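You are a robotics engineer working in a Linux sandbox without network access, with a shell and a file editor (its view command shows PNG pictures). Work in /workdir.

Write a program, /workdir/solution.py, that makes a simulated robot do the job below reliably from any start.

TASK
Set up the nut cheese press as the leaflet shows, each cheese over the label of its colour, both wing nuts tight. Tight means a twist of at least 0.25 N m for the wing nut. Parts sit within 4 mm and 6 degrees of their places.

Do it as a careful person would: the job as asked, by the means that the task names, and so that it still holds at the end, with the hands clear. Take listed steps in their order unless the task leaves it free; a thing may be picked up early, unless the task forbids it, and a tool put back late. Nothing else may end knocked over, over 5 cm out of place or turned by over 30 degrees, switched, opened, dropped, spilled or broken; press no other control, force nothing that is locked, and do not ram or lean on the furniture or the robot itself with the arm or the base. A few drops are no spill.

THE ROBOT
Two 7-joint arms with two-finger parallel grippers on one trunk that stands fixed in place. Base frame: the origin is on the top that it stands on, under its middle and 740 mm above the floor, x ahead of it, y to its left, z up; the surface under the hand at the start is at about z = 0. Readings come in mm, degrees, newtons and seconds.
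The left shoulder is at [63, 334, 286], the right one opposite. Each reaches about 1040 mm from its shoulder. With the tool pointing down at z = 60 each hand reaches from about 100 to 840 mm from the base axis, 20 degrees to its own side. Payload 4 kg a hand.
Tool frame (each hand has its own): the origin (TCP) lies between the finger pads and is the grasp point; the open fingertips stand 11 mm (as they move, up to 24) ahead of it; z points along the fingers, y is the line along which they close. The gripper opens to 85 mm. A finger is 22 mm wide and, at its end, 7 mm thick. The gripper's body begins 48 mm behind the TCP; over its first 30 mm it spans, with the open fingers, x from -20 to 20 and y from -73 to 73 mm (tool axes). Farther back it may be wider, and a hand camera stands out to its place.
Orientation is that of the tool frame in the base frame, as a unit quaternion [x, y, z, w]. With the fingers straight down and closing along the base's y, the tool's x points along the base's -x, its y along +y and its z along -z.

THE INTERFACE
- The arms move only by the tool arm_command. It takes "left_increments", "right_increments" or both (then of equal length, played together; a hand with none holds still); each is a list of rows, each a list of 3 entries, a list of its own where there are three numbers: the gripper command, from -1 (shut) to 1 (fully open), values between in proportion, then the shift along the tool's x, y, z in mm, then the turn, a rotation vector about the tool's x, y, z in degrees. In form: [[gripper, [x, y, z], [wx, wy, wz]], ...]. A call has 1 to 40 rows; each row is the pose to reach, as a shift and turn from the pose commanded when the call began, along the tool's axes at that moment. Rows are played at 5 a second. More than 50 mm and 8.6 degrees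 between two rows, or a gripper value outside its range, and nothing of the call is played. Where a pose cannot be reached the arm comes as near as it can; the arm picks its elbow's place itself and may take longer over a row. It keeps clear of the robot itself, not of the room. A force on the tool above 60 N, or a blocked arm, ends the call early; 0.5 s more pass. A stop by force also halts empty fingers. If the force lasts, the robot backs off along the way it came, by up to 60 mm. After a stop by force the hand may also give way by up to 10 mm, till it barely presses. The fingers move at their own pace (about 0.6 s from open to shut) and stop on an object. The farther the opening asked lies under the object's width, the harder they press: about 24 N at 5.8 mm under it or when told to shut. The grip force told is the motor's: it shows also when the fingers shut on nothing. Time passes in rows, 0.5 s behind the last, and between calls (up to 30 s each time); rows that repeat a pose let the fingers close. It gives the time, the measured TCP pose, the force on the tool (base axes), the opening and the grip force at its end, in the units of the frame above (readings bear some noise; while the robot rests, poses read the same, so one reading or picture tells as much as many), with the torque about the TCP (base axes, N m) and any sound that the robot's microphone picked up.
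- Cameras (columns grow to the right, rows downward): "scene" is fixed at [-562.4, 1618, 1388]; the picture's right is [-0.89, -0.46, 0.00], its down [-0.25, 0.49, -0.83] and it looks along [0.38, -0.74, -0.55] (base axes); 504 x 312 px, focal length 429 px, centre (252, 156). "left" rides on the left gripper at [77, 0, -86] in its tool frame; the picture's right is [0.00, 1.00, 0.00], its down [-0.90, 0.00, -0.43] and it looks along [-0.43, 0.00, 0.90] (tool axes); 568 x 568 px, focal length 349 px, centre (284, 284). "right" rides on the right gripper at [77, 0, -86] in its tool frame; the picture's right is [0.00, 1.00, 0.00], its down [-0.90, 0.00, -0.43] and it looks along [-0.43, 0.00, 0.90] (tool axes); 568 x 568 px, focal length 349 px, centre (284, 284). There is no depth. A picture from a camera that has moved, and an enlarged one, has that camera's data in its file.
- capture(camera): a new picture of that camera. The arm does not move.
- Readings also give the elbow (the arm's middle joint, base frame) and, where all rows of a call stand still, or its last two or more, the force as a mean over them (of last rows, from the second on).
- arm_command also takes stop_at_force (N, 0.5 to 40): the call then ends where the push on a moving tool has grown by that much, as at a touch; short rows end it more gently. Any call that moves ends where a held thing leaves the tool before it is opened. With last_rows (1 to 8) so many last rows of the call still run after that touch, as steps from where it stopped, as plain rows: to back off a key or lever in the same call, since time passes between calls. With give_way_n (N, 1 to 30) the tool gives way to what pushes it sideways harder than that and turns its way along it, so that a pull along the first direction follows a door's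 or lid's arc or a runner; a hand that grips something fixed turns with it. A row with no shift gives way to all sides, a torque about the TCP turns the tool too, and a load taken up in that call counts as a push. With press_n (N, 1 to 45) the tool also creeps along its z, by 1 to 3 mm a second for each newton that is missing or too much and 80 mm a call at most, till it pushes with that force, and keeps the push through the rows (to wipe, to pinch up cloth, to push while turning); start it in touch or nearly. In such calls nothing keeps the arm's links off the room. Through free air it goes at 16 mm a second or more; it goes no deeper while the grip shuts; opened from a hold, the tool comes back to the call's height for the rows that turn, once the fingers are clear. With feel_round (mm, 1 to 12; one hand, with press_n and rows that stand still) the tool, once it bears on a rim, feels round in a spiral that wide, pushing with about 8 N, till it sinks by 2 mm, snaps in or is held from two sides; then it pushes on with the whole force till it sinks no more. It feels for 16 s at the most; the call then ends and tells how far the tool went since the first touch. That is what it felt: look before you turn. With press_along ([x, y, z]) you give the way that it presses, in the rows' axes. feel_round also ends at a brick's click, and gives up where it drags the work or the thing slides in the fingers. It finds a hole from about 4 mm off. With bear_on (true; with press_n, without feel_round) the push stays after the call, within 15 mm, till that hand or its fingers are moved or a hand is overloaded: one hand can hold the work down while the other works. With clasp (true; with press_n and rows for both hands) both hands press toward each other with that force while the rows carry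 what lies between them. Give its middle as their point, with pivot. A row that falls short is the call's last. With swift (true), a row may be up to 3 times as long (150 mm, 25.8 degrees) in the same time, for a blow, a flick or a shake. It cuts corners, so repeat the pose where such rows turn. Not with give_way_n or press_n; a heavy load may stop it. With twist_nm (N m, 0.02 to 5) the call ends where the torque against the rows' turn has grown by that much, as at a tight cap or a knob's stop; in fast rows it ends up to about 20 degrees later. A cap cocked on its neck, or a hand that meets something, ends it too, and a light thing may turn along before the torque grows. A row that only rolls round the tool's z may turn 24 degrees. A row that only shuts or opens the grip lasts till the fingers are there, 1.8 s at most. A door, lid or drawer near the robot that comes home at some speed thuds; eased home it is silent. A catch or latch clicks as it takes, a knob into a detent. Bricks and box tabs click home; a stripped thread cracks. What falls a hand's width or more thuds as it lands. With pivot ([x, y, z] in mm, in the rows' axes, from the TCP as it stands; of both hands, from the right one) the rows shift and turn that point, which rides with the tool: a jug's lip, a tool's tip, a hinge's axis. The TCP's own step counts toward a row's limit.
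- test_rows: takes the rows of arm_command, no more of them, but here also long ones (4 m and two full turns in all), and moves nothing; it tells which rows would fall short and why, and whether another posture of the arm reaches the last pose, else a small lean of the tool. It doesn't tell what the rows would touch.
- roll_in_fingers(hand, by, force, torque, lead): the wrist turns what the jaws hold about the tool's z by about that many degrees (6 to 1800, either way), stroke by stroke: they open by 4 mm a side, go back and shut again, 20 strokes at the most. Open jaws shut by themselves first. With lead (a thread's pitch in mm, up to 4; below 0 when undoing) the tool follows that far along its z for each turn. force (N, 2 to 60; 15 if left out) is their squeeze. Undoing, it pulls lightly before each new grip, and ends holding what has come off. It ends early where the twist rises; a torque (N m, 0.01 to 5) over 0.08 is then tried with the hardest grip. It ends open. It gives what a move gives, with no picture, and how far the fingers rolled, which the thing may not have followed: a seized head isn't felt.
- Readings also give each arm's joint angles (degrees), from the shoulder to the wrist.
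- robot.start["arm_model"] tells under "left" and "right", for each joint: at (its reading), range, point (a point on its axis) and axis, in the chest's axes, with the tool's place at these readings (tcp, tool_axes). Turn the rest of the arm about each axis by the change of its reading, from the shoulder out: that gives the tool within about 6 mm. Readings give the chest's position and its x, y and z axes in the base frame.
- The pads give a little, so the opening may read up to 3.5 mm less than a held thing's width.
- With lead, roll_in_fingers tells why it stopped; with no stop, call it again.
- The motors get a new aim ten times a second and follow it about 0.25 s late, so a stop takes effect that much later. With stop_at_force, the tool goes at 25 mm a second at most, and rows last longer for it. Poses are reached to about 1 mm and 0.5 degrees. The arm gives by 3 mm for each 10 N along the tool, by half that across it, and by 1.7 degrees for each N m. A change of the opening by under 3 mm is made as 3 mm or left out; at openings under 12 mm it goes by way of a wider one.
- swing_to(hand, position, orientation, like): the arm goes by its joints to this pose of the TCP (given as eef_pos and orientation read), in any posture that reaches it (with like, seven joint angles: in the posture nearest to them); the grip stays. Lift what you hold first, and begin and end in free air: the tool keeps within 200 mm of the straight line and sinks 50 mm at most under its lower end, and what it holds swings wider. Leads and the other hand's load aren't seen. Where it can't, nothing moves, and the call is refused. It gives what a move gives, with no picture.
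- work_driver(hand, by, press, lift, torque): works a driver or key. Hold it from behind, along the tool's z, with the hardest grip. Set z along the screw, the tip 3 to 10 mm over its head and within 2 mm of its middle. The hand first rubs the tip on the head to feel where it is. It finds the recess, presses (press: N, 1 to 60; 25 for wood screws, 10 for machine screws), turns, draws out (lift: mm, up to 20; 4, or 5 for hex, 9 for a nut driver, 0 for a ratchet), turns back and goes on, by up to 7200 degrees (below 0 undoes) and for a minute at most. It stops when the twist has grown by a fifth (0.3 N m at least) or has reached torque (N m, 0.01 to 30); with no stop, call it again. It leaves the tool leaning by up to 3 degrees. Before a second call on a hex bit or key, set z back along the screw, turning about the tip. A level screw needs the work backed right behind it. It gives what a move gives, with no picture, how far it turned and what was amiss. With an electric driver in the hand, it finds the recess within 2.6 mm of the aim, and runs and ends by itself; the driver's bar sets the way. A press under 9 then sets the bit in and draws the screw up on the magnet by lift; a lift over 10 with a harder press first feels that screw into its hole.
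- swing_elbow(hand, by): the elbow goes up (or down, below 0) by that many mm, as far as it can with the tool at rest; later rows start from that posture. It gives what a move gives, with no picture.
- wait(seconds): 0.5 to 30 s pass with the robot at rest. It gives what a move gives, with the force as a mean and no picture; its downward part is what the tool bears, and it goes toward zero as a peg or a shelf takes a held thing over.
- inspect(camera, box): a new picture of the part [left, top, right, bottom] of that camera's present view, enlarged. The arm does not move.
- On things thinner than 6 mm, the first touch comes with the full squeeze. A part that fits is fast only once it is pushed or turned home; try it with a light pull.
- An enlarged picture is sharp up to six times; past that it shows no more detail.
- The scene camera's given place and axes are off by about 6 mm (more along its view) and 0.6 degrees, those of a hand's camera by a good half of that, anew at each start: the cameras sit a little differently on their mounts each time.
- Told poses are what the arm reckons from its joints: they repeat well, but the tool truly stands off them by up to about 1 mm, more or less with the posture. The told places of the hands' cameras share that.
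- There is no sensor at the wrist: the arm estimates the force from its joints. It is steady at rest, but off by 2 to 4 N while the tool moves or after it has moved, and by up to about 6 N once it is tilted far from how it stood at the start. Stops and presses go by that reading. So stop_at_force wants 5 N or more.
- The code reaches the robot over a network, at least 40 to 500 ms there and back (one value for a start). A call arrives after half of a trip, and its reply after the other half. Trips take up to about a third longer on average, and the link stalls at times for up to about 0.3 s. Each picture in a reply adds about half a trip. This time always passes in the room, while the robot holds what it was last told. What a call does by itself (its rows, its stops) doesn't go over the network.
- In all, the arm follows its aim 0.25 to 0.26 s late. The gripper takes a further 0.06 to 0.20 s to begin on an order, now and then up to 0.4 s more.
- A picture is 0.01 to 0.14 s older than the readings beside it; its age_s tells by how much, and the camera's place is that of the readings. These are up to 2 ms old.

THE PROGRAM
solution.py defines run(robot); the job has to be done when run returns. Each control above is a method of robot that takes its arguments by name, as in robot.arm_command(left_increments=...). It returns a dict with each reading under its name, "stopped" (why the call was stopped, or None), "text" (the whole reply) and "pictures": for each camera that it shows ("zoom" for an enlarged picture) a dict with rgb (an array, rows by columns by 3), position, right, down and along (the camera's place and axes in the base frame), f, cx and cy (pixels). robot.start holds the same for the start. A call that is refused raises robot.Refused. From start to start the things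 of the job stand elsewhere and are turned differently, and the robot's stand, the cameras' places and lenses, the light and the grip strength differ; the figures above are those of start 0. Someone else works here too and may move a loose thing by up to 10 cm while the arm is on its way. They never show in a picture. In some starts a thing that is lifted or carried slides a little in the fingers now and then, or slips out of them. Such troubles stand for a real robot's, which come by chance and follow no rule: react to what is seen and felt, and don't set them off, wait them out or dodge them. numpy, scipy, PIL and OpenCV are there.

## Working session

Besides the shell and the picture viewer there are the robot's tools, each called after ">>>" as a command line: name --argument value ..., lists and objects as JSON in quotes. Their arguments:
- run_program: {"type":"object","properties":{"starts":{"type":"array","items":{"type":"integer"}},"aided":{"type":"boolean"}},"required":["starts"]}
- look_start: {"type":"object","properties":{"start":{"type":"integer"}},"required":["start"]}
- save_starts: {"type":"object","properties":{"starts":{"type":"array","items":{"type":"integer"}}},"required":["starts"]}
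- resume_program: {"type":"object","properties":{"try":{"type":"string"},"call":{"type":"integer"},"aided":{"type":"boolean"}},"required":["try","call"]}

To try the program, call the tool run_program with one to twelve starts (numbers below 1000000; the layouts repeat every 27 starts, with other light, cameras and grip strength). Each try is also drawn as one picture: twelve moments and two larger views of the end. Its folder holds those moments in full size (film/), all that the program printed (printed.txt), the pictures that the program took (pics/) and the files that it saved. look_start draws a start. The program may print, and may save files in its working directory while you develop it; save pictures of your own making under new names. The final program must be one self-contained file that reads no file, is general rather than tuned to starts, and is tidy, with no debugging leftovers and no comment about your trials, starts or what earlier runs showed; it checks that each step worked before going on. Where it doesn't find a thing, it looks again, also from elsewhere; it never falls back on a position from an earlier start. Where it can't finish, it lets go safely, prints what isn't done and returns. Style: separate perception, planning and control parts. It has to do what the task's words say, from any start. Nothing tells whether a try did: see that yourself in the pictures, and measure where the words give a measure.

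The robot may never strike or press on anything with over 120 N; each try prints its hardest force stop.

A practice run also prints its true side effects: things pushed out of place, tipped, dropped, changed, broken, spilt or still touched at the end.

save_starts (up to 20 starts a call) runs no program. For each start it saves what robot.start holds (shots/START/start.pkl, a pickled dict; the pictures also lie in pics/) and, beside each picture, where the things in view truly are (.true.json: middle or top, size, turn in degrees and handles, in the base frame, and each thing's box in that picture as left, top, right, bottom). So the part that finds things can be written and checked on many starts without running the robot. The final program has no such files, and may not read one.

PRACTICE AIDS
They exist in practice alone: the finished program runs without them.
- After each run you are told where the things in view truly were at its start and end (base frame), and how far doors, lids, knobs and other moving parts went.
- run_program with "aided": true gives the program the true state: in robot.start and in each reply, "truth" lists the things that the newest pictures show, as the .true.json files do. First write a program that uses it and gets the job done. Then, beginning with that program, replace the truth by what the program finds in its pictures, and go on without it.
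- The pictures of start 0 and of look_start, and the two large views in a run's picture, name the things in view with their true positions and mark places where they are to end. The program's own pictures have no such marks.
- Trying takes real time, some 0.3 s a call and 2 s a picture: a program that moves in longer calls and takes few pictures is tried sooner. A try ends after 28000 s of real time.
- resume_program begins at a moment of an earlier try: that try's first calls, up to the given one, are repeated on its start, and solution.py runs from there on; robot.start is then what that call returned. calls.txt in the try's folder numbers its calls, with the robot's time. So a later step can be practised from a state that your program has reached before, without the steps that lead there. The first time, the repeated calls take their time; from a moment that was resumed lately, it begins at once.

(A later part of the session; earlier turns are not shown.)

>>> run_program --starts '[100,101,102,103,104,105,106,107,108,109,110,111]' --aided false

```text
start 100: the program ran to its end; ended at 823 s after 371 calls; force stops 0; side effects: none; picture: runs/037_start100/film.png
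truly, at the start (base frame, mm): press slab middle [380.0, -14.0, 78.0], turned -87.0 degrees; drip pan middle [438.0, 323.0, 13.0], turned -88.0 degrees; drain plate middle [345.0, 405.0, 11.0], turned -88.0 degrees; cheese mould middle [258.0, 402.0, 28.0], turned -88.0 degrees; paprika nut cheese middle [270.0, -320.0, 16.0], turned -90.0 degrees; press plunger middle [348.0, -235.0, 24.0], turned -90.0 degrees; drain plate middle [348.0, 320.0, 11.0], turned -88.0 degrees; cheese mould middle [261.0, 317.0, 28.0], turned -88.0 degrees; plain nut cheese middle [270.0, -405.0, 16.0], turned -90.0 degrees; press plunger middle [348.0, -320.0, 24.0], turned -90.0 degrees; drain plate middle [350.0, 235.0, 11.0], turned -88.0 degrees; cheese mould middle [263.0, 232.0, 28.0], turned -88.0 degrees; herb nut cheese middle [270.0, -235.0, 16.0], turned -90.0 degrees; press plunger middle [348.0, -405.0, 24.0], turned -90.0 degrees; press bar middle [489.0, -468.0, 20.0], turned 74.0 degrees; press spring middle [503.0, -77.0, 15.0], turned 9.0 degrees
truly, at the end (base frame, mm): press slab middle [379.0, -15.0, 78.0], turned -88.0 degrees; drip pan middle [380.0, -15.0, 28.0], turned -88.0 degrees; drain plate middle [377.0, 50.0, 30.0], turned -176.0 degrees; cheese mould middle [378.0, 51.0, 55.0], turned -116.0 degrees; drain plate middle [380.0, -15.0, 30.0], turned -101.0 degrees; cheese mould middle [380.0, -15.0, 55.0], turned -56.0 degrees; drain plate middle [383.0, -80.0, 30.0], turned -100.0 degrees; cheese mould middle [383.0, -80.0, 55.0], turned -10.0 degrees; press bar middle [380.0, -15.0, 109.0], turned 92.0 degrees; cheese tray middle [370.0, -320.0, 8.0], turned -90.0 degrees; mould tray middle [353.0, 320.0, 7.0], turned -88.0 degrees; kitchen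 roll middle [660.0, 370.0, 115.0], turned -120.0 degrees; lid middle [665.0, -490.0, 126.0], turned -105.0 degrees; stoneware jar middle [665.0, -490.0, 61.0], turned -105.0 degrees; napkin middle [387.0, -643.0, 19.0], its own corners [[339.0, -664.0, 1.0], [288.0, -597.0, 1.0], [384.0, -559.0, 1.0], [473.0, -735.0, 1.0]], 29% lying open; lid middle [665.0, -630.0, 143.0], turned -112.0 degrees
The press is set up, with both wing nuts tight.

start 101: the program ran to its end; ended at 823 s after 388 calls; force stops 0; side effects: none; picture: runs/037_start101/film.png
truly, at the start (base frame, mm): press slab middle [357.0, -9.0, 78.0], turned -88.0 degrees; drip pan middle [432.0, 297.0, 13.0], turned -88.0 degrees; drain plate middle [338.0, 378.0, 11.0], turned -88.0 degrees; cheese mould middle [251.0, 374.0, 28.0], turned -88.0 degrees; paprika nut cheese middle [270.0, -320.0, 16.0], turned -90.0 degrees; press plunger middle [348.0, -235.0, 24.0], turned -90.0 degrees; drain plate middle [342.0, 293.0, 11.0], turned -88.0 degrees; cheese mould middle [255.0, 290.0, 28.0], turned -88.0 degrees; plain nut cheese middle [270.0, -405.0, 16.0], turned -90.0 degrees; press plunger middle [348.0, -320.0, 24.0], turned -90.0 degrees; drain plate middle [345.0, 208.0, 11.0], turned -88.0 degrees; cheese mould middle [258.0, 205.0, 28.0], turned -88.0 degrees; herb nut cheese middle [270.0, -235.0, 16.0], turned -90.0 degrees; press plunger middle [348.0, -405.0, 24.0], turned -90.0 degrees; press bar middle [541.0, -369.0, 8.0], turned 88.0 degrees; press spring middle [500.0, 2.0, 15.0], turned 113.0 degrees
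truly, at the end (base frame, mm): press slab middle [357.0, -9.0, 78.0], turned -88.0 degrees; drip pan middle [356.0, -10.0, 28.0], turned -89.0 degrees; drain plate middle [355.0, 56.0, 30.0], turned -176.0 degrees; cheese mould middle [354.0, 57.0, 55.0], turned -131.0 degrees; press plunger middle [358.0, -75.0, 81.0], turned -86.0 degrees; drain plate middle [356.0, -9.0, 30.0], turned -101.0 degrees; cheese mould middle [356.0, -9.0, 55.0], turned 19.0 degrees; press plunger middle [355.0, -10.0, 81.0], turned -87.0 degrees; drain plate middle [359.0, -75.0, 30.0], turned -101.0 degrees; cheese mould middle [359.0, -75.0, 55.0], turned -11.0 degrees; press plunger middle [354.0, 57.0, 80.0], turned -86.0 degrees; press bar middle [356.0, -9.0, 108.0], turned 92.0 degrees; press spring middle [353.0, 107.0, 131.0], turned 114.0 degrees; wing nut middle [360.0, -125.0, 158.0], turned 110.0 degrees; wing nut middle [353.0, 107.0, 157.0], turned -166.0 degrees; cheese tray middle [370.0, -320.0, 8.0], turned -90.0 degrees
The press is set up, with both wing nuts tight.

start 102: the program ran to its end; ended at 891 s after 382 calls; force stops 0; side effects: none; picture: runs/037_start102/film.png
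truly, at the start (base frame, mm): press slab middle [392.0, -21.0, 78.0], turned -79.0 degrees; drip pan middle [449.0, 287.0, 13.0], turned -88.0 degrees; drain plate middle [357.0, 369.0, 11.0], turned -88.0 degrees; cheese mould middle [270.0, 367.0, 28.0], turned -88.0 degrees; paprika nut cheese middle [270.0, -320.0, 16.0], turned -90.0 degrees; press plunger middle [348.0, -235.0, 24.0], turned -90.0 degrees; drain plate middle [359.0, 284.0, 11.0], turned -88.0 degrees; cheese mould middle [272.0, 282.0, 28.0], turned -88.0 degrees; plain nut cheese middle [270.0, -405.0, 16.0], turned -90.0 degrees; press plunger middle [348.0, -320.0, 24.0], turned -90.0 degrees; drain plate middle [361.0, 199.0, 11.0], turned -88.0 degrees; cheese mould middle [274.0, 197.0, 28.0], turned -88.0 degrees; herb nut cheese middle [270.0, -235.0, 16.0], turned -90.0 degrees; press plunger middle [348.0, -405.0, 24.0], turned -90.0 degrees; press bar middle [480.0, -320.0, 24.0], turned -90.0 degrees; press spring middle [505.0, -65.0, 15.0], turned 79.0 degrees
truly, at the end (base frame, mm): press slab middle [390.0, -21.0, 78.0], turned -78.0 degrees; drip pan middle [389.0, -22.0, 28.0], turned -78.0 degrees; drain plate middle [376.0, 43.0, 30.0], turned 104.0 degrees; cheese mould middle [375.0, 42.0, 55.0], turned -121.0 degrees; drain plate middle [390.0, -21.0, 30.0], turned -92.0 degrees; cheese mould middle [389.0, -22.0, 55.0], turned -62.0 degrees; press bar middle [389.0, -20.0, 109.0], turned -78.0 degrees; cheese tray middle [370.0, -320.0, 8.0], turned -90.0 degrees; mould tray middle [364.0, 285.0, 7.0], turned -88.0 degrees; kitchen roll middle [660.0, 370.0, 115.0], turned -120.0 degrees; lid middle [665.0, -490.0, 126.0], turned -105.0 degrees; stoneware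 jar middle [665.0, -490.0, 61.0], turned -105.0 degrees; napkin middle [386.0, -644.0, 19.0], its own corners [[339.0, -664.0, 1.0], [288.0, -597.0, 1.0], [383.0, -563.0, 1.0], [474.0, -733.0, 1.0]], 26% lying open; lid middle [665.0, -630.0, 143.0], turned -112.0 degrees; sesame tin middle [665.0, -630.0, 68.0], turned -112.0 degrees; leaflet middle [633.0, -20.0, 133.0], turned -90.0 degrees
Trying again: the fingers met something at the cheese
The press is set up, with both wing nuts tight.

start 103: the program ran to its end; ended at 884 s after 379 calls; force stops 0; side effects: none; picture: runs/037_start103/film.png
truly, at the start (base frame, mm): press slab middle [370.0, -16.0, 78.0], turned -94.0 degrees; drip pan middle [451.0, 296.0, 13.0], turned -90.0 degrees; drain plate middle [361.0, 380.0, 11.0], turned -90.0 degrees; cheese mould middle [274.0, 380.0, 28.0], turned -90.0 degrees; paprika nut cheese middle [270.0, -320.0, 16.0], turned -90.0 degrees; press plunger middle [348.0, -235.0, 24.0], turned -90.0 degrees; drain plate middle [361.0, 295.0, 11.0], turned -90.0 degrees; cheese mould middle [274.0, 295.0, 28.0], turned -90.0 degrees; plain nut cheese middle [270.0, -405.0, 16.0], turned -90.0 degrees; press plunger middle [348.0, -320.0, 24.0], turned -90.0 degrees; drain plate middle [362.0, 210.0, 11.0], turned -90.0 degrees; cheese mould middle [275.0, 210.0, 28.0], turned -90.0 degrees; herb nut cheese middle [270.0, -235.0, 16.0], turned -90.0 degrees; press plunger middle [348.0, -405.0, 24.0], turned -90.0 degrees; press bar middle [493.0, -363.0, 24.0], turned 95.0 degrees; press spring middle [466.0, 37.0, 15.0], turned 103.0 degrees
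truly, at the end (base frame, mm): press slab middle [369.0, -16.0, 78.0], turned -93.0 degrees; drip pan middle [369.0, -16.0, 28.0], turned -94.0 degrees; drain plate middle [374.0, 50.0, 30.0], turned -93.0 degrees; cheese mould middle [373.0, 50.0, 55.0], turned -108.0 degrees; press plunger middle [366.0, -81.0, 81.0], turned -91.0 degrees; drain plate middle [369.0, -16.0, 30.0], turned -79.0 degrees; cheese mould middle [369.0, -16.0, 55.0], turned -79.0 degrees; press plunger middle [368.0, -16.0, 81.0], turned -91.0 degrees; drain plate middle [366.0, -82.0, 30.0], turned 177.0 degrees; cheese mould middle [366.0, -82.0, 55.0], turned -4.0 degrees; press plunger middle [373.0, 50.0, 81.0], turned -95.0 degrees; press bar middle [369.0, -15.0, 109.0], turned 86.0 degrees; press spring middle [377.0, 100.0, 131.0], turned 108.0 degrees; cheese tray middle [370.0, -320.0, 8.0], turned -90.0 degrees; mould tray middle [366.0, 295.0, 7.0], turned -90.0 degrees; kitchen roll middle [660.0, 370.0, 115.0], turned -120.0 degrees
The press is set up, with both wing nuts tight.

start 104: the program ran to its end; ended at 804 s after 378 calls; force stops 0; side effects: none; picture: runs/037_start104/film.png
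truly, at the start (base frame, mm): press slab middle [381.0, -14.0, 78.0], turned -95.0 degrees; drip pan middle [455.0, 280.0, 13.0], turned -90.0 degrees; drain plate middle [365.0, 365.0, 11.0], turned -90.0 degrees; cheese mould middle [278.0, 365.0, 28.0], turned -90.0 degrees; paprika nut cheese middle [266.0, -321.0, 16.0], turned -91.0 degrees; press plunger middle [345.0, -237.0, 24.0], turned -91.0 degrees; drain plate middle [365.0, 280.0, 11.0], turned -90.0 degrees; cheese mould middle [278.0, 280.0, 28.0], turned -90.0 degrees; plain nut cheese middle [265.0, -405.0, 16.0], turned -91.0 degrees; press plunger middle [344.0, -322.0, 24.0], turned -91.0 degrees; drain plate middle [365.0, 195.0, 11.0], turned -90.0 degrees; cheese mould middle [278.0, 195.0, 28.0], turned -90.0 degrees; herb nut cheese middle [267.0, -236.0, 16.0], turned -91.0 degrees; press plunger middle [343.0, -407.0, 24.0], turned -91.0 degrees; press bar middle [476.0, -323.0, 24.0], turned -91.0 degrees; press spring middle [492.0, -114.0, 15.0], turned 120.0 degrees
truly, at the end (base frame, mm): press slab middle [380.0, -14.0, 78.0], turned -95.0 degrees; drip pan middle [379.0, -14.0, 28.0], turned -95.0 degrees; drain plate middle [386.0, 52.0, 30.0], turned -95.0 degrees; cheese mould middle [387.0, 52.0, 55.0], turned -125.0 degrees; press plunger middle [375.0, -81.0, 81.0], turned -94.0 degrees; drain plate middle [379.0, -13.0, 30.0], turned -93.0 degrees; cheese mould middle [379.0, -13.0, 55.0], turned -81.0 degrees; press plunger middle [380.0, -13.0, 81.0], turned -94.0 degrees; drain plate middle [374.0, -80.0, 30.0], turned -95.0 degrees; cheese mould middle [375.0, -80.0, 55.0], turned -96.0 degrees; press plunger middle [387.0, 52.0, 81.0], turned -94.0 degrees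; press bar middle [380.0, -14.0, 109.0], turned -95.0 degrees; wing nut middle [369.0, -129.0, 158.0], turned 121.0 degrees; wing nut middle [391.0, 102.0, 157.0], turned -43.0 degrees; cheese tray middle [366.0, -322.0, 8.0], turned -91.0 degrees; mould tray middle [370.0, 280.0, 7.0], turned -90.0 degrees
Trying again: the fingers missed the drain plate
The press is set up, with both wing nuts tight.

start 105: the program ran to its end; ended at 1229 s after 473 calls; force stops 0; side effects: none; picture: runs/037_start105/film.png
truly, at the start (base frame, mm): press slab middle [345.0, -20.0, 78.0], turned -90.0 degrees; drip pan middle [445.0, 303.0, 13.0], turned -86.0 degrees; drain plate middle [349.0, 382.0, 11.0], turned -86.0 degrees; cheese mould middle [263.0, 375.0, 28.0], turned -86.0 degrees; paprika nut cheese middle [270.0, -320.0, 16.0], turned -90.0 degrees; press plunger middle [348.0, -235.0, 24.0], turned -90.0 degrees; drain plate middle [356.0, 297.0, 11.0], turned -86.0 degrees; cheese mould middle [269.0, 290.0, 28.0], turned -86.0 degrees; plain nut cheese middle [270.0, -405.0, 16.0], turned -90.0 degrees; press plunger middle [348.0, -320.0, 24.0], turned -90.0 degrees; drain plate middle [362.0, 212.0, 11.0], turned -86.0 degrees; cheese mould middle [275.0, 206.0, 28.0], turned -86.0 degrees; herb nut cheese middle [270.0, -235.0, 16.0], turned -90.0 degrees; press plunger middle [348.0, -405.0, 24.0], turned -90.0 degrees; press bar middle [460.0, -242.0, 23.0], turned 91.0 degrees; press spring middle [510.0, -142.0, 15.0], turned -68.0 degrees
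truly, at the end (base frame, mm): press slab middle [344.0, -21.0, 78.0], turned -90.0 degrees; drip pan middle [345.0, -21.0, 28.0], turned -90.0 degrees; drain plate middle [344.0, 46.0, 30.0], turned -85.0 degrees; cheese mould middle [344.0, 45.0, 55.0], turned -80.0 degrees; press plunger middle [345.0, -87.0, 81.0], turned -88.0 degrees; drain plate middle [345.0, -20.0, 30.0], turned -100.0 degrees; cheese mould middle [344.0, -21.0, 55.0], turned -39.0 degrees; press plunger middle [344.0, -21.0, 81.0], turned -77.0 degrees; drain plate middle [345.0, -87.0, 30.0], turned -101.0 degrees; cheese mould middle [345.0, -86.0, 55.0], turned -90.0 degrees; press plunger middle [344.0, 45.0, 81.0], turned -92.0 degrees; press bar middle [345.0, -20.0, 109.0], turned 90.0 degrees; press spring middle [343.0, 95.0, 131.0], turned -25.0 degrees; wing nut middle [344.0, -137.0, 158.0], turned 125.0 degrees; wing nut middle [344.0, 95.0, 157.0], turned -35.0 degrees; cheese tray middle [370.0, -320.0, 8.0], turned -90.0 degrees
Trying again: I cannot make out the mould in the fingers
Trying again: the mould is not where it was
Trying again: the plunger is not where it was
Trying again: the spring is not where it was
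Trying again: stopped in row 3 (right hand): the held thing left the tool; the commanded pose is now the measured one
The press is set up, with both wing nuts tight.

start 106: the program ran to its end; ended at 860 s after 372 calls; force stops 0; side effects: none; picture: runs/037_start106/film.png
truly, at the start (base frame, mm): press slab middle [345.0, -20.0, 78.0], turned -90.0 degrees; drip pan middle [442.0, 304.0, 13.0], turned -95.0 degrees; drain plate middle [359.0, 396.0, 11.0], turned -95.0 degrees; cheese mould middle [272.0, 403.0, 28.0], turned -95.0 degrees; paprika nut cheese middle [270.0, -320.0, 16.0], turned -90.0 degrees; press plunger middle [348.0, -235.0, 24.0], turned -90.0 degrees; drain plate middle [352.0, 311.0, 11.0], turned -95.0 degrees; cheese mould middle [265.0, 318.0, 28.0], turned -95.0 degrees; plain nut cheese middle [270.0, -405.0, 16.0], turned -90.0 degrees; press plunger middle [348.0, -320.0, 24.0], turned -90.0 degrees; drain plate middle [345.0, 227.0, 11.0], turned -95.0 degrees; cheese mould middle [258.0, 234.0, 28.0], turned -95.0 degrees; herb nut cheese middle [270.0, -235.0, 16.0], turned -90.0 degrees; press plunger middle [348.0, -405.0, 24.0], turned -90.0 degrees; press bar middle [472.0, -386.0, 24.0], turned 92.0 degrees; press spring middle [433.0, -70.0, 15.0], turned 43.0 degrees
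truly, at the end (base frame, mm): press slab middle [344.0, -20.0, 78.0], turned -90.0 degrees; drip pan middle [345.0, -21.0, 28.0], turned -90.0 degrees; drain plate middle [344.0, 46.0, 30.0], turned -95.0 degrees; cheese mould middle [344.0, 46.0, 55.0], turned 175.0 degrees; press plunger middle [345.0, -85.0, 81.0], turned -92.0 degrees; drain plate middle [344.0, -21.0, 30.0], turned -110.0 degrees; cheese mould middle [345.0, -20.0, 55.0], turned -65.0 degrees; press plunger middle [344.0, -21.0, 81.0], turned -92.0 degrees; drain plate middle [344.0, -86.0, 30.0], turned -109.0 degrees; cheese mould middle [345.0, -85.0, 55.0], turned -80.0 degrees; press bar middle [344.0, -20.0, 109.0], turned 90.0 degrees; wing nut middle [344.0, -136.0, 158.0], turned 120.0 degrees; cheese tray middle [370.0, -320.0, 8.0], turned -90.0 degrees; mould tray middle [357.0, 311.0, 7.0], turned -95.0 degrees; kitchen roll middle [660.0, 370.0, 115.0], turned -120.0 degrees; lid middle [665.0, -490.0, 126.0], turned -105.0 degrees
The press is set up, with both wing nuts tight.

start 107: the program ran to its end; ended at 1532 s after 535 calls; force stops 0; side effects: none; picture: runs/037_start107/film.png
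truly, at the start (base frame, mm): press slab middle [371.0, -12.0, 78.0], turned -84.0 degrees; drip pan middle [436.0, 298.0, 13.0], turned -86.0 degrees; drain plate middle [341.0, 377.0, 11.0], turned -86.0 degrees; cheese mould middle [254.0, 371.0, 28.0], turned -86.0 degrees; paprika nut cheese middle [264.0, -323.0, 16.0], turned -90.0 degrees; press plunger middle [342.0, -238.0, 24.0], turned -90.0 degrees; drain plate middle [346.0, 292.0, 11.0], turned -86.0 degrees; cheese mould middle [260.0, 286.0, 28.0], turned -86.0 degrees; plain nut cheese middle [264.0, -408.0, 16.0], turned -90.0 degrees; press plunger middle [342.0, -323.0, 24.0], turned -90.0 degrees; drain plate middle [352.0, 207.0, 11.0], turned -86.0 degrees; cheese mould middle [265.0, 201.0, 28.0], turned -86.0 degrees; herb nut cheese middle [264.0, -238.0, 16.0], turned -90.0 degrees; press plunger middle [342.0, -408.0, 24.0], turned -90.0 degrees; press bar middle [474.0, -323.0, 24.0], turned -90.0 degrees; press spring middle [433.0, -234.0, 19.0], turned 16.0 degrees
truly, at the end (base frame, mm): press slab middle [370.0, -12.0, 78.0], turned -84.0 degrees; drip pan middle [370.0, -13.0, 28.0], turned -84.0 degrees; drain plate middle [364.0, 53.0, 30.0], turned -80.0 degrees; cheese mould middle [365.0, 53.0, 55.0], turned -126.0 degrees; press plunger middle [378.0, -77.0, 81.0], turned -99.0 degrees; drain plate middle [371.0, -12.0, 30.0], turned -95.0 degrees; cheese mould middle [371.0, -12.0, 55.0], turned -50.0 degrees; press plunger middle [371.0, -12.0, 81.0], turned -87.0 degrees; drain plate middle [376.0, -77.0, 30.0], turned -97.0 degrees; cheese mould middle [377.0, -77.0, 55.0], turned -73.0 degrees; press plunger middle [365.0, 53.0, 81.0], turned -87.0 degrees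; press bar middle [371.0, -12.0, 109.0], turned -84.0 degrees; press spring middle [382.0, -127.0, 132.0], turned 104.0 degrees; wing nut middle [382.0, -127.0, 158.0], turned -70.0 degrees; wing nut middle [359.0, 103.0, 157.0], turned 2.0 degrees; cheese tray middle [364.0, -323.0, 8.0], turned -90.0 degrees
Trying again: the fingers missed the cheese
Trying again: the cheese is not where it was
Trying again: the fingers missed the cheese
Trying again: the cheese slipped out
Trying again: the cheese slipped out
Trying again: the cheese is not where it was
The press is set up, with both wing nuts tight.

start 108: the program ran to its end; ended at 832 s after 371 calls; force stops 0; side effects: none; picture: runs/037_start108/film.png
truly, at the start (base frame, mm): press slab middle [382.0, -23.0, 78.0], turned -97.0 degrees; drip pan middle [451.0, 273.0, 13.0], turned -89.0 degrees; drain plate middle [359.0, 356.0, 11.0], turned -89.0 degrees; cheese mould middle [272.0, 355.0, 28.0], turned -89.0 degrees; paprika nut cheese middle [270.0, -320.0, 16.0], turned -90.0 degrees; press plunger middle [348.0, -235.0, 24.0], turned -90.0 degrees; drain plate middle [361.0, 271.0, 11.0], turned -89.0 degrees; cheese mould middle [274.0, 270.0, 28.0], turned -89.0 degrees; plain nut cheese middle [270.0, -405.0, 16.0], turned -90.0 degrees; press plunger middle [348.0, -320.0, 24.0], turned -90.0 degrees; drain plate middle [362.0, 186.0, 11.0], turned -89.0 degrees; cheese mould middle [275.0, 185.0, 28.0], turned -89.0 degrees; herb nut cheese middle [270.0, -235.0, 16.0], turned -90.0 degrees; press plunger middle [348.0, -405.0, 24.0], turned -90.0 degrees; press bar middle [536.0, -415.0, 14.0], turned 90.0 degrees; press spring middle [496.0, -100.0, 15.0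], turned -166.0 degrees
truly, at the end (base frame, mm): press slab middle [381.0, -23.0, 78.0], turned -98.0 degrees; drip pan middle [381.0, -24.0, 28.0], turned -97.0 degrees; drain plate middle [389.0, 42.0, 30.0], turned -82.0 degrees; cheese mould middle [389.0, 42.0, 55.0], turned -126.0 degrees; press plunger middle [373.0, -88.0, 81.0], turned -95.0 degrees; drain plate middle [381.0, -24.0, 30.0], turned -97.0 degrees; cheese mould middle [381.0, -23.0, 55.0], turned -82.0 degrees; press plunger middle [381.0, -23.0, 81.0], turned -95.0 degrees; cheese mould middle [372.0, -88.0, 55.0], turned -81.0 degrees; press plunger middle [388.0, 43.0, 81.0], turned -95.0 degrees; press bar middle [382.0, -23.0, 109.0], turned 83.0 degrees; wing nut middle [366.0, -138.0, 158.0], turned 120.0 degrees; wing nut middle [396.0, 92.0, 157.0], turned -13.0 degrees; cheese tray middle [370.0, -320.0, 8.0], turned -90.0 degrees; mould tray middle [366.0, 271.0, 7.0], turned -89.0 degrees; kitchen roll middle [660.0, 370.0, 115.0], turned -120.0 degrees
The press is set up, with both wing nuts tight.

start 109: the program ran to its end; ended at 826 s after 363 calls; force stops 0; side effects: none; picture: runs/037_start109/film.png
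truly, at the start (base frame, mm): press slab middle [345.0, -20.0, 78.0], turned -90.0 degrees; drip pan middle [444.0, 309.0, 13.0], turned -85.0 degrees; drain plate middle [347.0, 386.0, 11.0], turned -85.0 degrees; cheese mould middle [260.0, 378.0, 28.0], turned -85.0 degrees; paprika nut cheese middle [270.0, -320.0, 16.0], turned -90.0 degrees; press plunger middle [348.0, -235.0, 24.0], turned -90.0 degrees; drain plate middle [354.0, 301.0, 11.0], turned -85.0 degrees; cheese mould middle [267.0, 294.0, 28.0], turned -85.0 degrees; plain nut cheese middle [270.0, -405.0, 16.0], turned -90.0 degrees; press plunger middle [348.0, -320.0, 24.0], turned -90.0 degrees; drain plate middle [361.0, 216.0, 11.0], turned -85.0 degrees; herb nut cheese middle [270.0, -235.0, 16.0], turned -90.0 degrees; press plunger middle [348.0, -405.0, 24.0], turned -90.0 degrees; press bar middle [480.0, -320.0, 24.0], turned -90.0 degrees; press spring middle [449.0, -111.0, 15.0], turned -116.0 degrees; press spring middle [418.0, -270.0, 19.0], turned -90.0 degrees
truly, at the end (base frame, mm): press slab middle [344.0, -20.0, 78.0], turned -90.0 degrees; drip pan middle [344.0, -20.0, 28.0], turned -90.0 degrees; drain plate middle [345.0, 45.0, 30.0], turned -84.0 degrees; cheese mould middle [344.0, 45.0, 55.0], turned -115.0 degrees; press plunger middle [344.0, -85.0, 81.0], turned -92.0 degrees; drain plate middle [345.0, -20.0, 30.0], turned -100.0 degrees; cheese mould middle [344.0, -20.0, 55.0], turned -100.0 degrees; press plunger middle [344.0, -19.0, 81.0], turned -92.0 degrees; drain plate middle [345.0, -86.0, 30.0], turned -100.0 degrees; cheese mould middle [345.0, -85.0, 55.0], turned -85.0 degrees; press plunger middle [344.0, 45.0, 81.0], turned -91.0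 degrees; press bar middle [345.0, -19.0, 109.0], turned -90.0 degrees; cheese tray middle [370.0, -320.0, 8.0], turned -90.0 degrees; mould tray middle [359.0, 301.0, 7.0], turned -85.0 degrees; kitchen roll middle [660.0, 370.0, 115.0], turned -120.0 degrees; lid middle [665.0, -490.0, 126.0], turned -105.0 degrees
The press is set up, with both wing nuts tight.

start 110: the program ran to its end; ended at 1158 s after 438 calls; force stops 0; side effects: none; picture: runs/037_start110/film.png
truly, at the start (base frame, mm): press slab middle [383.0, -27.0, 78.0], turned -84.0 degrees; drip pan middle [447.0, 284.0, 13.0], turned -90.0 degrees; drain plate middle [357.0, 369.0, 11.0], turned -90.0 degrees; cheese mould middle [270.0, 368.0, 28.0], turned -90.0 degrees; paprika nut cheese middle [270.0, -320.0, 16.0], turned -90.0 degrees; press plunger middle [348.0, -235.0, 24.0], turned -90.0 degrees; drain plate middle [357.0, 284.0, 11.0], turned -90.0 degrees; cheese mould middle [270.0, 283.0, 28.0], turned -90.0 degrees; press plunger middle [348.0, -320.0, 24.0], turned -90.0 degrees; drain plate middle [357.0, 199.0, 11.0], turned -90.0 degrees; cheese mould middle [270.0, 198.0, 28.0], turned -90.0 degrees; herb nut cheese middle [270.0, -235.0, 16.0], turned -90.0 degrees; press plunger middle [348.0, -405.0, 24.0], turned -90.0 degrees; press bar middle [480.0, -320.0, 24.0], turned -90.0 degrees; press spring middle [418.0, -215.0, 19.0], turned -90.0 degrees; press spring middle [418.0, -270.0, 19.0], turned -90.0 degrees
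truly, at the end (base frame, mm): press slab middle [383.0, -27.0, 78.0], turned -84.0 degrees; drip pan middle [383.0, -28.0, 28.0], turned -84.0 degrees; drain plate middle [377.0, 37.0, 30.0], turned -173.0 degrees; cheese mould middle [377.0, 38.0, 55.0], turned -98.0 degrees; press plunger middle [391.0, -93.0, 81.0], turned -83.0 degrees; drain plate middle [384.0, -28.0, 30.0], turned -98.0 degrees; cheese mould middle [385.0, -28.0, 55.0], turned -69.0 degrees; press plunger middle [385.0, -27.0, 81.0], turned -83.0 degrees; drain plate middle [391.0, -93.0, 30.0], turned -99.0 degrees; cheese mould middle [391.0, -93.0, 55.0], turned -11.0 degrees; press plunger middle [377.0, 38.0, 80.0], turned -83.0 degrees; press bar middle [384.0, -27.0, 109.0], turned -84.0 degrees; wing nut middle [396.0, -143.0, 158.0], turned 130.0 degrees; wing nut middle [371.0, 88.0, 157.0], turned -109.0 degrees; cheese tray middle [370.0, -320.0, 8.0], turned -90.0 degrees; mould tray middle [362.0, 284.0, 7.0], turned -90.0 degrees
Trying again: stopped in row 8 (right hand): the held thing left the tool; the commanded pose is now the measured one
Trying again: stopped in row 3 (right hand): the held thing left the tool; the commanded pose is now the measured one
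The press is set up, with both wing nuts tight.

start 111: the program ran to its end; ended at 909 s after 386 calls; force stops 0; side effects: none; picture: runs/037_start111/film.png
truly, at the start (base frame, mm): press slab middle [345.0, -20.0, 78.0], turned -90.0 degrees; drip pan middle [455.0, 280.0, 13.0], turned -90.0 degrees; drain plate middle [365.0, 365.0, 11.0], turned -90.0 degrees; cheese mould middle [278.0, 365.0, 28.0], turned -90.0 degrees; paprika nut cheese middle [266.0, -332.0, 16.0], turned -92.0 degrees; press plunger middle [347.0, -249.0, 24.0], turned -92.0 degrees; drain plate middle [365.0, 280.0, 11.0], turned -90.0 degrees; cheese mould middle [278.0, 280.0, 28.0], turned -90.0 degrees; plain nut cheese middle [264.0, -417.0, 16.0], turned -92.0 degrees; press plunger middle [344.0, -334.0, 24.0], turned -92.0 degrees; drain plate middle [365.0, 195.0, 11.0], turned -90.0 degrees; cheese mould middle [278.0, 195.0, 28.0], turned -90.0 degrees; herb nut cheese middle [269.0, -247.0, 16.0], turned -92.0 degrees; press plunger middle [342.0, -419.0, 24.0], turned -92.0 degrees; press bar middle [483.0, -410.0, 24.0], turned 101.0 degrees; press spring middle [474.0, -81.0, 15.0], turned -143.0 degrees
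truly, at the end (base frame, mm): press slab middle [344.0, -20.0, 78.0], turned -90.0 degrees; drip pan middle [344.0, -21.0, 28.0], turned -90.0 degrees; drain plate middle [345.0, 46.0, 30.0], turned -89.0 degrees; cheese mould middle [345.0, 46.0, 55.0], turned -84.0 degrees; press plunger middle [346.0, -85.0, 81.0], turned -93.0 degrees; drain plate middle [345.0, -20.0, 30.0], turned -104.0 degrees; cheese mould middle [346.0, -20.0, 55.0], turned -75.0 degrees; press plunger middle [346.0, -20.0, 81.0], turned -94.0 degrees; cheese mould middle [345.0, -85.0, 55.0], turned -95.0 degrees; herb nut cheese middle [346.0, -85.0, 49.0], turned -81.0 degrees; press plunger middle [344.0, 46.0, 81.0], turned -93.0 degrees; press bar middle [345.0, -20.0, 109.0], turned 90.0 degrees; press spring middle [345.0, -135.0, 132.0], turned -82.0 degrees; wing nut middle [344.0, -136.0, 158.0], turned 110.0 degrees; wing nut middle [344.0, 96.0, 157.0], turned -34.0 degrees; cheese tray middle [366.0, -335.0, 8.0], turned -92.0 degrees
Trying again: the mould is not where it was
Trying again: stopped in row 9 (right hand): the held thing left the tool; the commanded pose is now the measured one
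The press is set up, with both wing nuts tight.
```

```bash
cd /workdir; cat dev/ev2.py | head -60; ls runs/037_start107; ls runs/037_start107/film; cat runs/037_start107/printed.txt
```

```text
import sys,glob,pickle,re,numpy as np
np.set_printoptions(precision=2,suppress=True,linewidth=250)
import collections
first=collections.defaultdict(list); end=collections.defaultdict(list); rel=collections.defaultdict(list)
for d in sorted(sum([glob.glob('/workdir/runs/%s*'%a) for a in sys.argv[1:]],[])):
    st,calls=pickle.load(open(d+'/calls.pkl','rb')); log=open(d+'/log.txt').read().split('\n')
    checks={int(l.split()[0][1:]) for l in log if ' check ' in l}
    F={};E={}
    for n,c in enumerate(calls):
        if c[0]!='capture' or not c[2].get('truth'): continue
        T=c[2]['truth']; s=[t for t in T if t['name']=='press slab']
        if not s: continue
        s=s[0]; a=np.radians(s['yaw']); u=np.array([np.cos(a),np.sin(a)]); v=np.array([-u[1],u[0]])
        for t in T:
            q=np.array(t['centre'][:2])-s['centre'][:2]; x,y=q@u,q@v
            kind=[k for k in ('pan','plate','mould','nut cheese','plunger') if k in t['name']]
            if not kind or abs(y)>8 or abs(x)>80: continue
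            kind=kind[0]
            if abs(t['centre'][2]-{'pan':28,'plate':30,'mould':55,'nut cheese':49,'plunger':81}[kind])>1.5: continue
            slots=[0] if kind=='pan' else [-65.5,0,65.5]
            k=int(np.argmin([abs(x-z) for z in slots])); off=q-slots[k]*u
            if kind=='pan': k=1
            F.setdefault((kind,k),off); E[kind,k]=off
    for key in F: first[key].append(F[key]); end[key].append(E[key])
    for (kind,k) in F:
        par={'mould':'plate','nut cheese':'mould','plunger':'mould'}.get(kind)
        if par and (par,k) in F: rel[kind,k].append(F[kind,k]-F[par,k])
for kind in ('pan','plate','mould','nut cheese','plunger'):
    for k in range(3):
        key=(kind,k)
        if key in first: print(kind,k,len(first[key]),'first',np.mean(first[key],0),np.std(first[key],0),'end',np.mean(end[key],0),np.std(end[key],0),'max %.1f'%np.linalg.norm(end[key],axis=1).max(),*(('rel',np.mean(rel[key],0),np.abs(rel[key]).max(0)) if key in rel else ()))
calls.pkl
calls.txt
film
film.png
log.txt
pics
printed.txt
solution.py
states.pkl
00_0s.png
01_57s.png
02_85s.png
03_127s.png
04_183s.png
05_228s.png
06_448s.png
07_588s.png
08_879s.png
09_1221s.png
10_1357s.png
11_1532s.png
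Trying again: the fingers missed the cheese
Trying again: the cheese is not where it was
Trying again: the fingers missed the cheese
Trying again: the cheese slipped out
Trying again: the cheese slipped out
Trying again: the cheese is not where it was
The press is set up, with both wing nuts tight.
```

View /workdir/runs/037_start107/film.png

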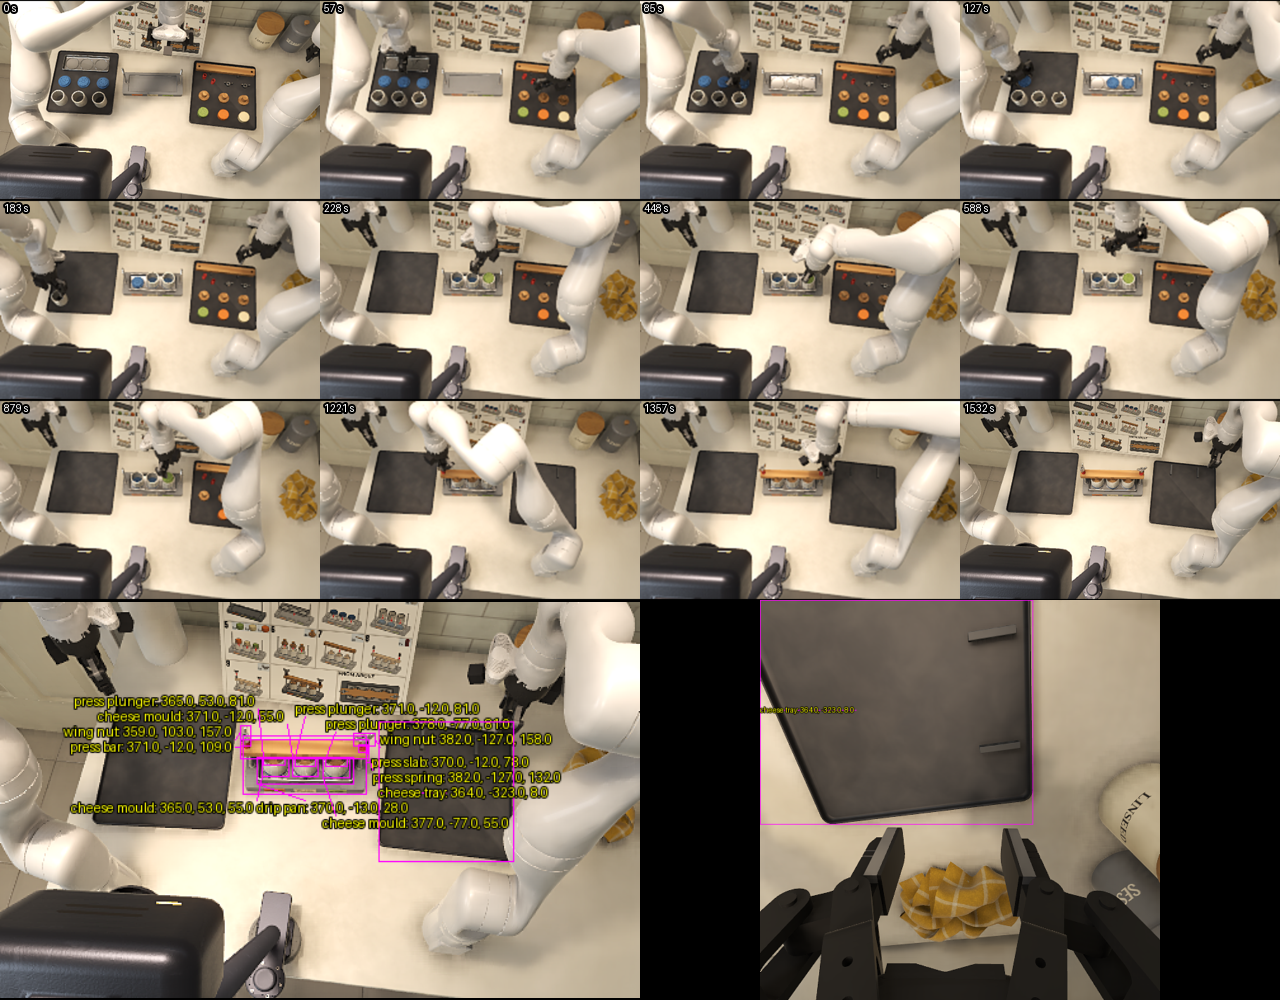

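```bash
cd /workdir; awk '/===== cheese/{c++} c==2' runs/037_start107/log.txt | grep -v "peak\| find \|fallen" | cut -c1-230 | head -170
```

```text
#277 ===== cheese
#277 grasp cheese 4.41 [ 267.82 -411.18   35.83  135.      8.49    8.49]
#278    r t=967.0 n=13 [ 267.5 -411.8   95.5  134.8    8.7    8.7] e [-0.32 -0.62 -0.33] [ 0.2  0.2 -0.2] w 58.40 0.00 F [ 2.1 -0.4  3.8] Tz 0.16 sw 4 q7 -4 
#279 follow cheese 0.86 [ 264.95 -408.78    4.  ] [ 0.44 -0.91  0.  ]  0.00
#280    r t=968.5 n=1 [ 268.7 -411.5   62.   135.3    8.5    8.7] e [ 0.12 -0.03 -0.17] [0.1 0.1 0.1] w 58.40 0.10 F [2.2 0.4 1.3] Tz 0.13 sw 4 q7 -1 
#281    r t=970.4 n=6 [ 268.4 -412.2   35.3  135.3    8.5    8.7] e [ 0.25 -0.13 -0.7 ] [0.1 0.1 0.1] w 58.40 0.00 F [2.6 0.9 1. ] Tz 0.20 sw 4 q7 2 stop_at_force
#282    r t=972.1 n=1 [ 268.3 -412.1   35.5  135.3    8.5    8.7] e [ 0.15 -0.03 -0.5 ] [0.1 0.1 0.1] w 43.60 12.20 F [2.7 1.1 0.9] Tz 0.20 sw 4 q7 2 
#283    r t=978.3 n=17 [375.4 -15.5 127.5 140.9   7.7   9.6] e [-0.33 -0.2  -0.3 ] [0.  0.1 0.2] w 43.60 13.00 F [ 1.5  2.1 -0.3] Tz 0.10 sw 2 q7 -62 
#284 held cheese 0.67 [-0.66 -0.13  1.32] [-0.3 -0.3  0. ] 
#284 follow slab 0.75 [371.7  -12.13   0.  ] [-0.38  0.19  0.  ]  95.57
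#284 follow mould 0.73 [372.93 -11.89  31.3 ] [1.23 0.24 0.  ]  95.57
#285    r t=980.7 n=1 [376.8 -15.2 117.1 140.6   7.8   9.5] e [ 0.02  0.25 -0.14] [ 0.1  0.1 -0. ] w 43.60 12.50 F [1.9 2.1 0.2] Tz 0.23 sw 2 q7 -62 
#285 entry [ -0.37  -0.52 -47.16] -89.71
#286    r t=982.0 n=3 [376.5 -15.9 104.7 140.8   7.8   9.5] e [ 0.09  0.07 -0.6 ] [0.1 0.1 0.1] w 43.60 12.20 F [3.2 1.1 1.5] Tz 0.18 sw 2 q7 -61 stop_at_force
#286 seat cheese [-0.07  0.19  0.46] [3.2 1.1 1.5]
#287    r t=983.6 n=4 [376.4 -15.8 160.5 140.8   7.8   9.5] e [-0.01  0.17  0.2 ] [0.1 0.1 0.1] w 49.60 0.10 F [ 2.9 -2.   1.1] Tz -0.08 sw 2 q7 -64 
#288 check cheese 0.79 [ 0.44 -0.56 -1.33] 1.24 
```

```bash
cd /workdir; for d in runs/037_start1*; do echo $d; grep -h "labels" $d/log.txt | cut -c1-200;  grep "torque" $d/log.txt | sed 's/.*Tz/Tz/' | cut -c1-170; done
```

```text
runs/037_start100
#18 labels [[-0.14  0.46] [ 0.04  0.16] [ 0.49  0.46]] ([0.02 0.14] [0.47 0.66] [-0.14  0.49])
Tz 0.18 sw -3 q7 57 twist_nm stopped in row 7 (right hand): the torque grew by the amount asked; the commanded pose is now the measured one
Tz 0.14 sw -3 q7 56 twist_nm stopped in row 3 (right hand): the torque grew by the amount asked; the commanded pose is now the measured one
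Tz 0.02 sw -1 q7 80 twist_nm stopped in row 4 (right hand): the torque grew by the amount asked; the commanded pose is now the measured one
Tz -0.37 sw -0 q7 61 twist_nm stopped in row 4 (right hand): the torque grew by the amount asked; the commanded pose is now the measured one
Tz 0.07 sw -0 q7 60 twist_nm stopped in row 4 (right hand): the torque grew by the amount asked; the commanded pose is now the measured one
runs/037_start101
#18 labels [[-0.14  0.43] [ 0.05  0.16] [ 0.46  0.4 ]] ([0.47 0.64] [-0.13  0.47] [0.02 0.15])
Tz -0.20 sw 13 q7 -60 twist_nm stopped in row 24 (right hand): the torque grew by the amount asked; the commanded pose is now the measured one
Tz -0.18 sw 13 q7 -61 twist_nm stopped in row 4 (right hand): the torque grew by the amount asked; the commanded pose is now the measured one
Tz -0.08 sw -7 q7 40 twist_nm stopped in row 8 (right hand): the torque grew by the amount asked; the commanded pose is now the measured one
Tz -0.02 sw -7 q7 40 twist_nm stopped in row 4 (right hand): the torque grew by the amount asked; the commanded pose is now the measured one
runs/037_start102
#18 labels [[-0.11  0.45] [ 0.07  0.21] [ 0.51  0.47]] ([0.47 0.64] [0.03 0.13] [-0.14  0.47])
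Tz -0.12 sw 4 q7 65 twist_nm stopped in row 6 (right hand): the torque grew by the amount asked; the commanded pose is now the measured one
Tz 0.57 sw 7 q7 47 twist_nm stopped in row 4 (right hand): the torque grew by the amount asked; the commanded pose is now the measured one
Tz 0.43 sw 7 q7 47 twist_nm stopped in row 4 (right hand): the torque grew by the amount asked; the commanded pose is now the measured one
Tz -0.12 sw 6 q7 67 twist_nm stopped in row 7 (right hand): the torque grew by the amount asked; the commanded pose is now the measured one
Tz -0.07 sw 6 q7 64 twist_nm stopped in row 6 (right hand): the torque grew by the amount asked; the commanded pose is now the measured one
runs/037_start103
#18 labels [[-0.15  0.43] [ 0.04  0.17] [ 0.48  0.44]] ([-0.14  0.48] [0.48 0.65] [0.02 0.13])
Tz 0.55 sw -8 q7 49 twist_nm stopped in row 8 (right hand): the torque grew by the amount asked; the commanded pose is now the measured one
Tz 0.57 sw -8 q7 48 twist_nm stopped in row 4 (right hand): the torque grew by the amount asked; the commanded pose is now the measured one
Tz -0.19 sw -3 q7 59 twist_nm stopped in row 7 (right hand): the torque grew by the amount asked; the commanded pose is now the measured one
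Tz -0.02 sw -3 q7 57 twist_nm stopped in row 5 (right hand): the torque grew by the amount asked; the commanded pose is now the measured one
runs/037_start104
#18 labels [[-0.13  0.47] [ 0.04  0.17] [ 0.46  0.48]] ([0.38 0.58] [-0.12  0.45] [-0.01  0.1 ])
Tz 0.02 sw -6 q7 61 twist_nm stopped in row 6 (right hand): the torque grew by the amount asked; the commanded pose is now the measured one
Tz 0.05 sw -4 q7 52 twist_nm stopped in row 9 (right hand): the torque grew by the amount asked; the commanded pose is now the measured one
Tz -0.14 sw -1 q7 60 twist_nm stopped in row 7 (right hand): the torque grew by the amount asked; the commanded pose is now the measured one
Tz -0.03 sw -1 q7 58 twist_nm stopped in row 5 (right hand): the torque grew by the amount asked; the commanded pose is now the measured one
runs/037_start105
#18 labels [[-0.15  0.46] [ 0.03  0.16] [ 0.47  0.42]] ([0.01 0.14] [0.47 0.63] [-0.14  0.47])
Tz 0.09 sw -9 q7 52 twist_nm stopped in row 6 (right hand): the torque grew by the amount asked; the commanded pose is now the measured one
Tz 0.04 sw -9 q7 52 twist_nm stopped in row 3 (right hand): the torque grew by the amount asked; the commanded pose is now the measured one
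Tz 0.07 sw 2 q7 65 twist_nm stopped in row 4 (right hand): the torque grew by the amount asked; the commanded pose is now the measured one
Tz 0.11 sw 2 q7 65 twist_nm stopped in row 4 (right hand): the torque grew by the amount asked; the commanded pose is now the measured one
runs/037_start106
#18 labels [[-0.11  0.38] [ 0.05  0.17] [ 0.46  0.39]] ([0.44 0.64] [-0.13  0.45] [0.03 0.12])
Tz -0.09 sw -9 q7 44 twist_nm stopped in row 8 (right hand): the torque grew by the amount asked; the commanded pose is now the measured one
Tz -0.06 sw 3 q7 -31 twist_nm stopped in row 12 (right hand): the torque grew by the amount asked; the commanded pose is now the measured one
Tz -0.30 sw 3 q7 -32 twist_nm stopped in row 4 (right hand): the torque grew by the amount asked; the commanded pose is now the measured one
Tz -0.41 sw -6 q7 52 twist_nm stopped in row 7 (right hand): the torque grew by the amount asked; the commanded pose is now the measured one
Tz 0.08 sw -6 q7 50 twist_nm stopped in row 5 (right hand): the torque grew by the amount asked; the commanded pose is now the measured one
runs/037_start107
#18 labels [[-0.13  0.45] [ 0.04  0.17] [ 0.47  0.47]] ([0.42 0.63] [0.01 0.12] [-0.13  0.45])
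Tz -0.17 sw 16 q7 -35 twist_nm stopped in row 21 (right hand): the torque grew by the amount asked; the commanded pose is now the measured one
Tz -0.03 sw 17 q7 -40 twist_nm stopped in row 6 (right hand): the torque grew by the amount asked; the commanded pose is now the measured one
Tz -0.26 sw -4 q7 53 twist_nm stopped in row 5 (right hand): the torque grew by the amount asked; the commanded pose is now the measured one
Tz -0.04 sw -3 q7 47 twist_nm stopped in row 7 (right hand): the torque grew by the amount asked; the commanded pose is now the measured one
runs/037_start108
#18 labels [[-0.12  0.45] [ 0.05  0.18] [ 0.48  0.44]] ([0.37 0.66] [-0.14  0.48] [-0.05  0.14])
Tz -0.08 sw 11 q7 -11 twist_nm stopped in row 17 (right hand): the torque grew by the amount asked; the commanded pose is now the measured one
Tz -0.15 sw -5 q7 93 twist_nm stopped in row 8 (right hand): the torque grew by the amount asked; the commanded pose is now the measured one
Tz 0.06 sw -3 q7 84 twist_nm stopped in row 9 (right hand): the torque grew by the amount asked; the commanded pose is now the measured one
Tz -0.10 sw 8 q7 71 twist_nm stopped in row 4 (right hand): the torque grew by the amount asked; the commanded pose is now the measured one
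Tz 0.12 sw 8 q7 70 twist_nm stopped in row 4 (right hand): the torque grew by the amount asked; the commanded pose is now the measured one
runs/037_start109
#18 labels [[-0.12  0.39] [ 0.05  0.16] [ 0.42  0.31]] ([0.43 0.65] [0.01 0.12] [-0.13  0.46])
Tz 0.06 sw 12 q7 -23 twist_nm stopped in row 19 (right hand): the torque grew by the amount asked; the commanded pose is now the measured one
Tz 0.41 sw 1 q7 61 twist_nm stopped in row 12 (right hand): the torque grew by the amount asked; the commanded pose is now the measured one
Tz 0.33 sw 1 q7 61 twist_nm stopped in row 3 (right hand): the torque grew by the amount asked; the commanded pose is now the measured one
Tz -0.20 sw 2 q7 63 twist_nm stopped in row 7 (right hand): the torque grew by the amount asked; the commanded pose is now the measured one
Tz 0.14 sw 2 q7 60 twist_nm stopped in row 5 (right hand): the torque grew by the amount asked; the commanded pose is now the measured one
runs/037_start110
#19 labels [[-0.11  0.48] [ 0.06  0.18] [ 0.5   0.49]] ([0.01 0.13] [0.44 0.65] [-0.14  0.46])
Tz 0.08 sw 1 q7 -59 twist_nm stopped in row 22 (right hand): the torque grew by the amount asked; the commanded pose is now the measured one
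Tz -0.05 sw -0 q7 5 twist_nm stopped in row 14 (right hand): the torque grew by the amount asked; the commanded pose is now the measured one
Tz 0.63 sw 2 q7 -11 twist_nm stopped in row 4 (right hand): the torque grew by the amount asked; the commanded pose is now the measured one
Tz 0.50 sw 3 q7 -11 twist_nm stopped in row 4 (right hand): the torque grew by the amount asked; the commanded pose is now the measured one
Tz 0.03 sw -2 q7 94 twist_nm stopped in row 4 (right hand): the torque grew by the amount asked; the commanded pose is now the measured one
Tz -0.20 sw -0 q7 74 twist_nm stopped in row 4 (right hand): the torque grew by the amount asked; the commanded pose is now the measured one
Tz 0.09 sw 0 q7 72 twist_nm stopped in row 4 (right hand): the torque grew by the amount asked; the commanded pose is now the measured one
runs/037_start111
#18 labels [[-0.13  0.39] [ 0.04  0.15] [ 0.45  0.36]] ([0.49 0.67] [0.02 0.14] [-0.14  0.5 ])
Tz 0.29 sw -10 q7 51 twist_nm stopped in row 8 (right hand): the torque grew by the amount asked; the commanded pose is now the measured one
Tz 0.23 sw -10 q7 51 twist_nm stopped in row 4 (right hand): the torque grew by the amount asked; the commanded pose is now the measured one
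Tz -0.22 sw 3 q7 60 twist_nm stopped in row 5 (right hand): the torque grew by the amount asked; the commanded pose is now the measured one
Tz 0.00 sw 3 q7 51 twist_nm stopped in row 10 (right hand): the torque grew by the amount asked; the commanded pose is now the measured one
```

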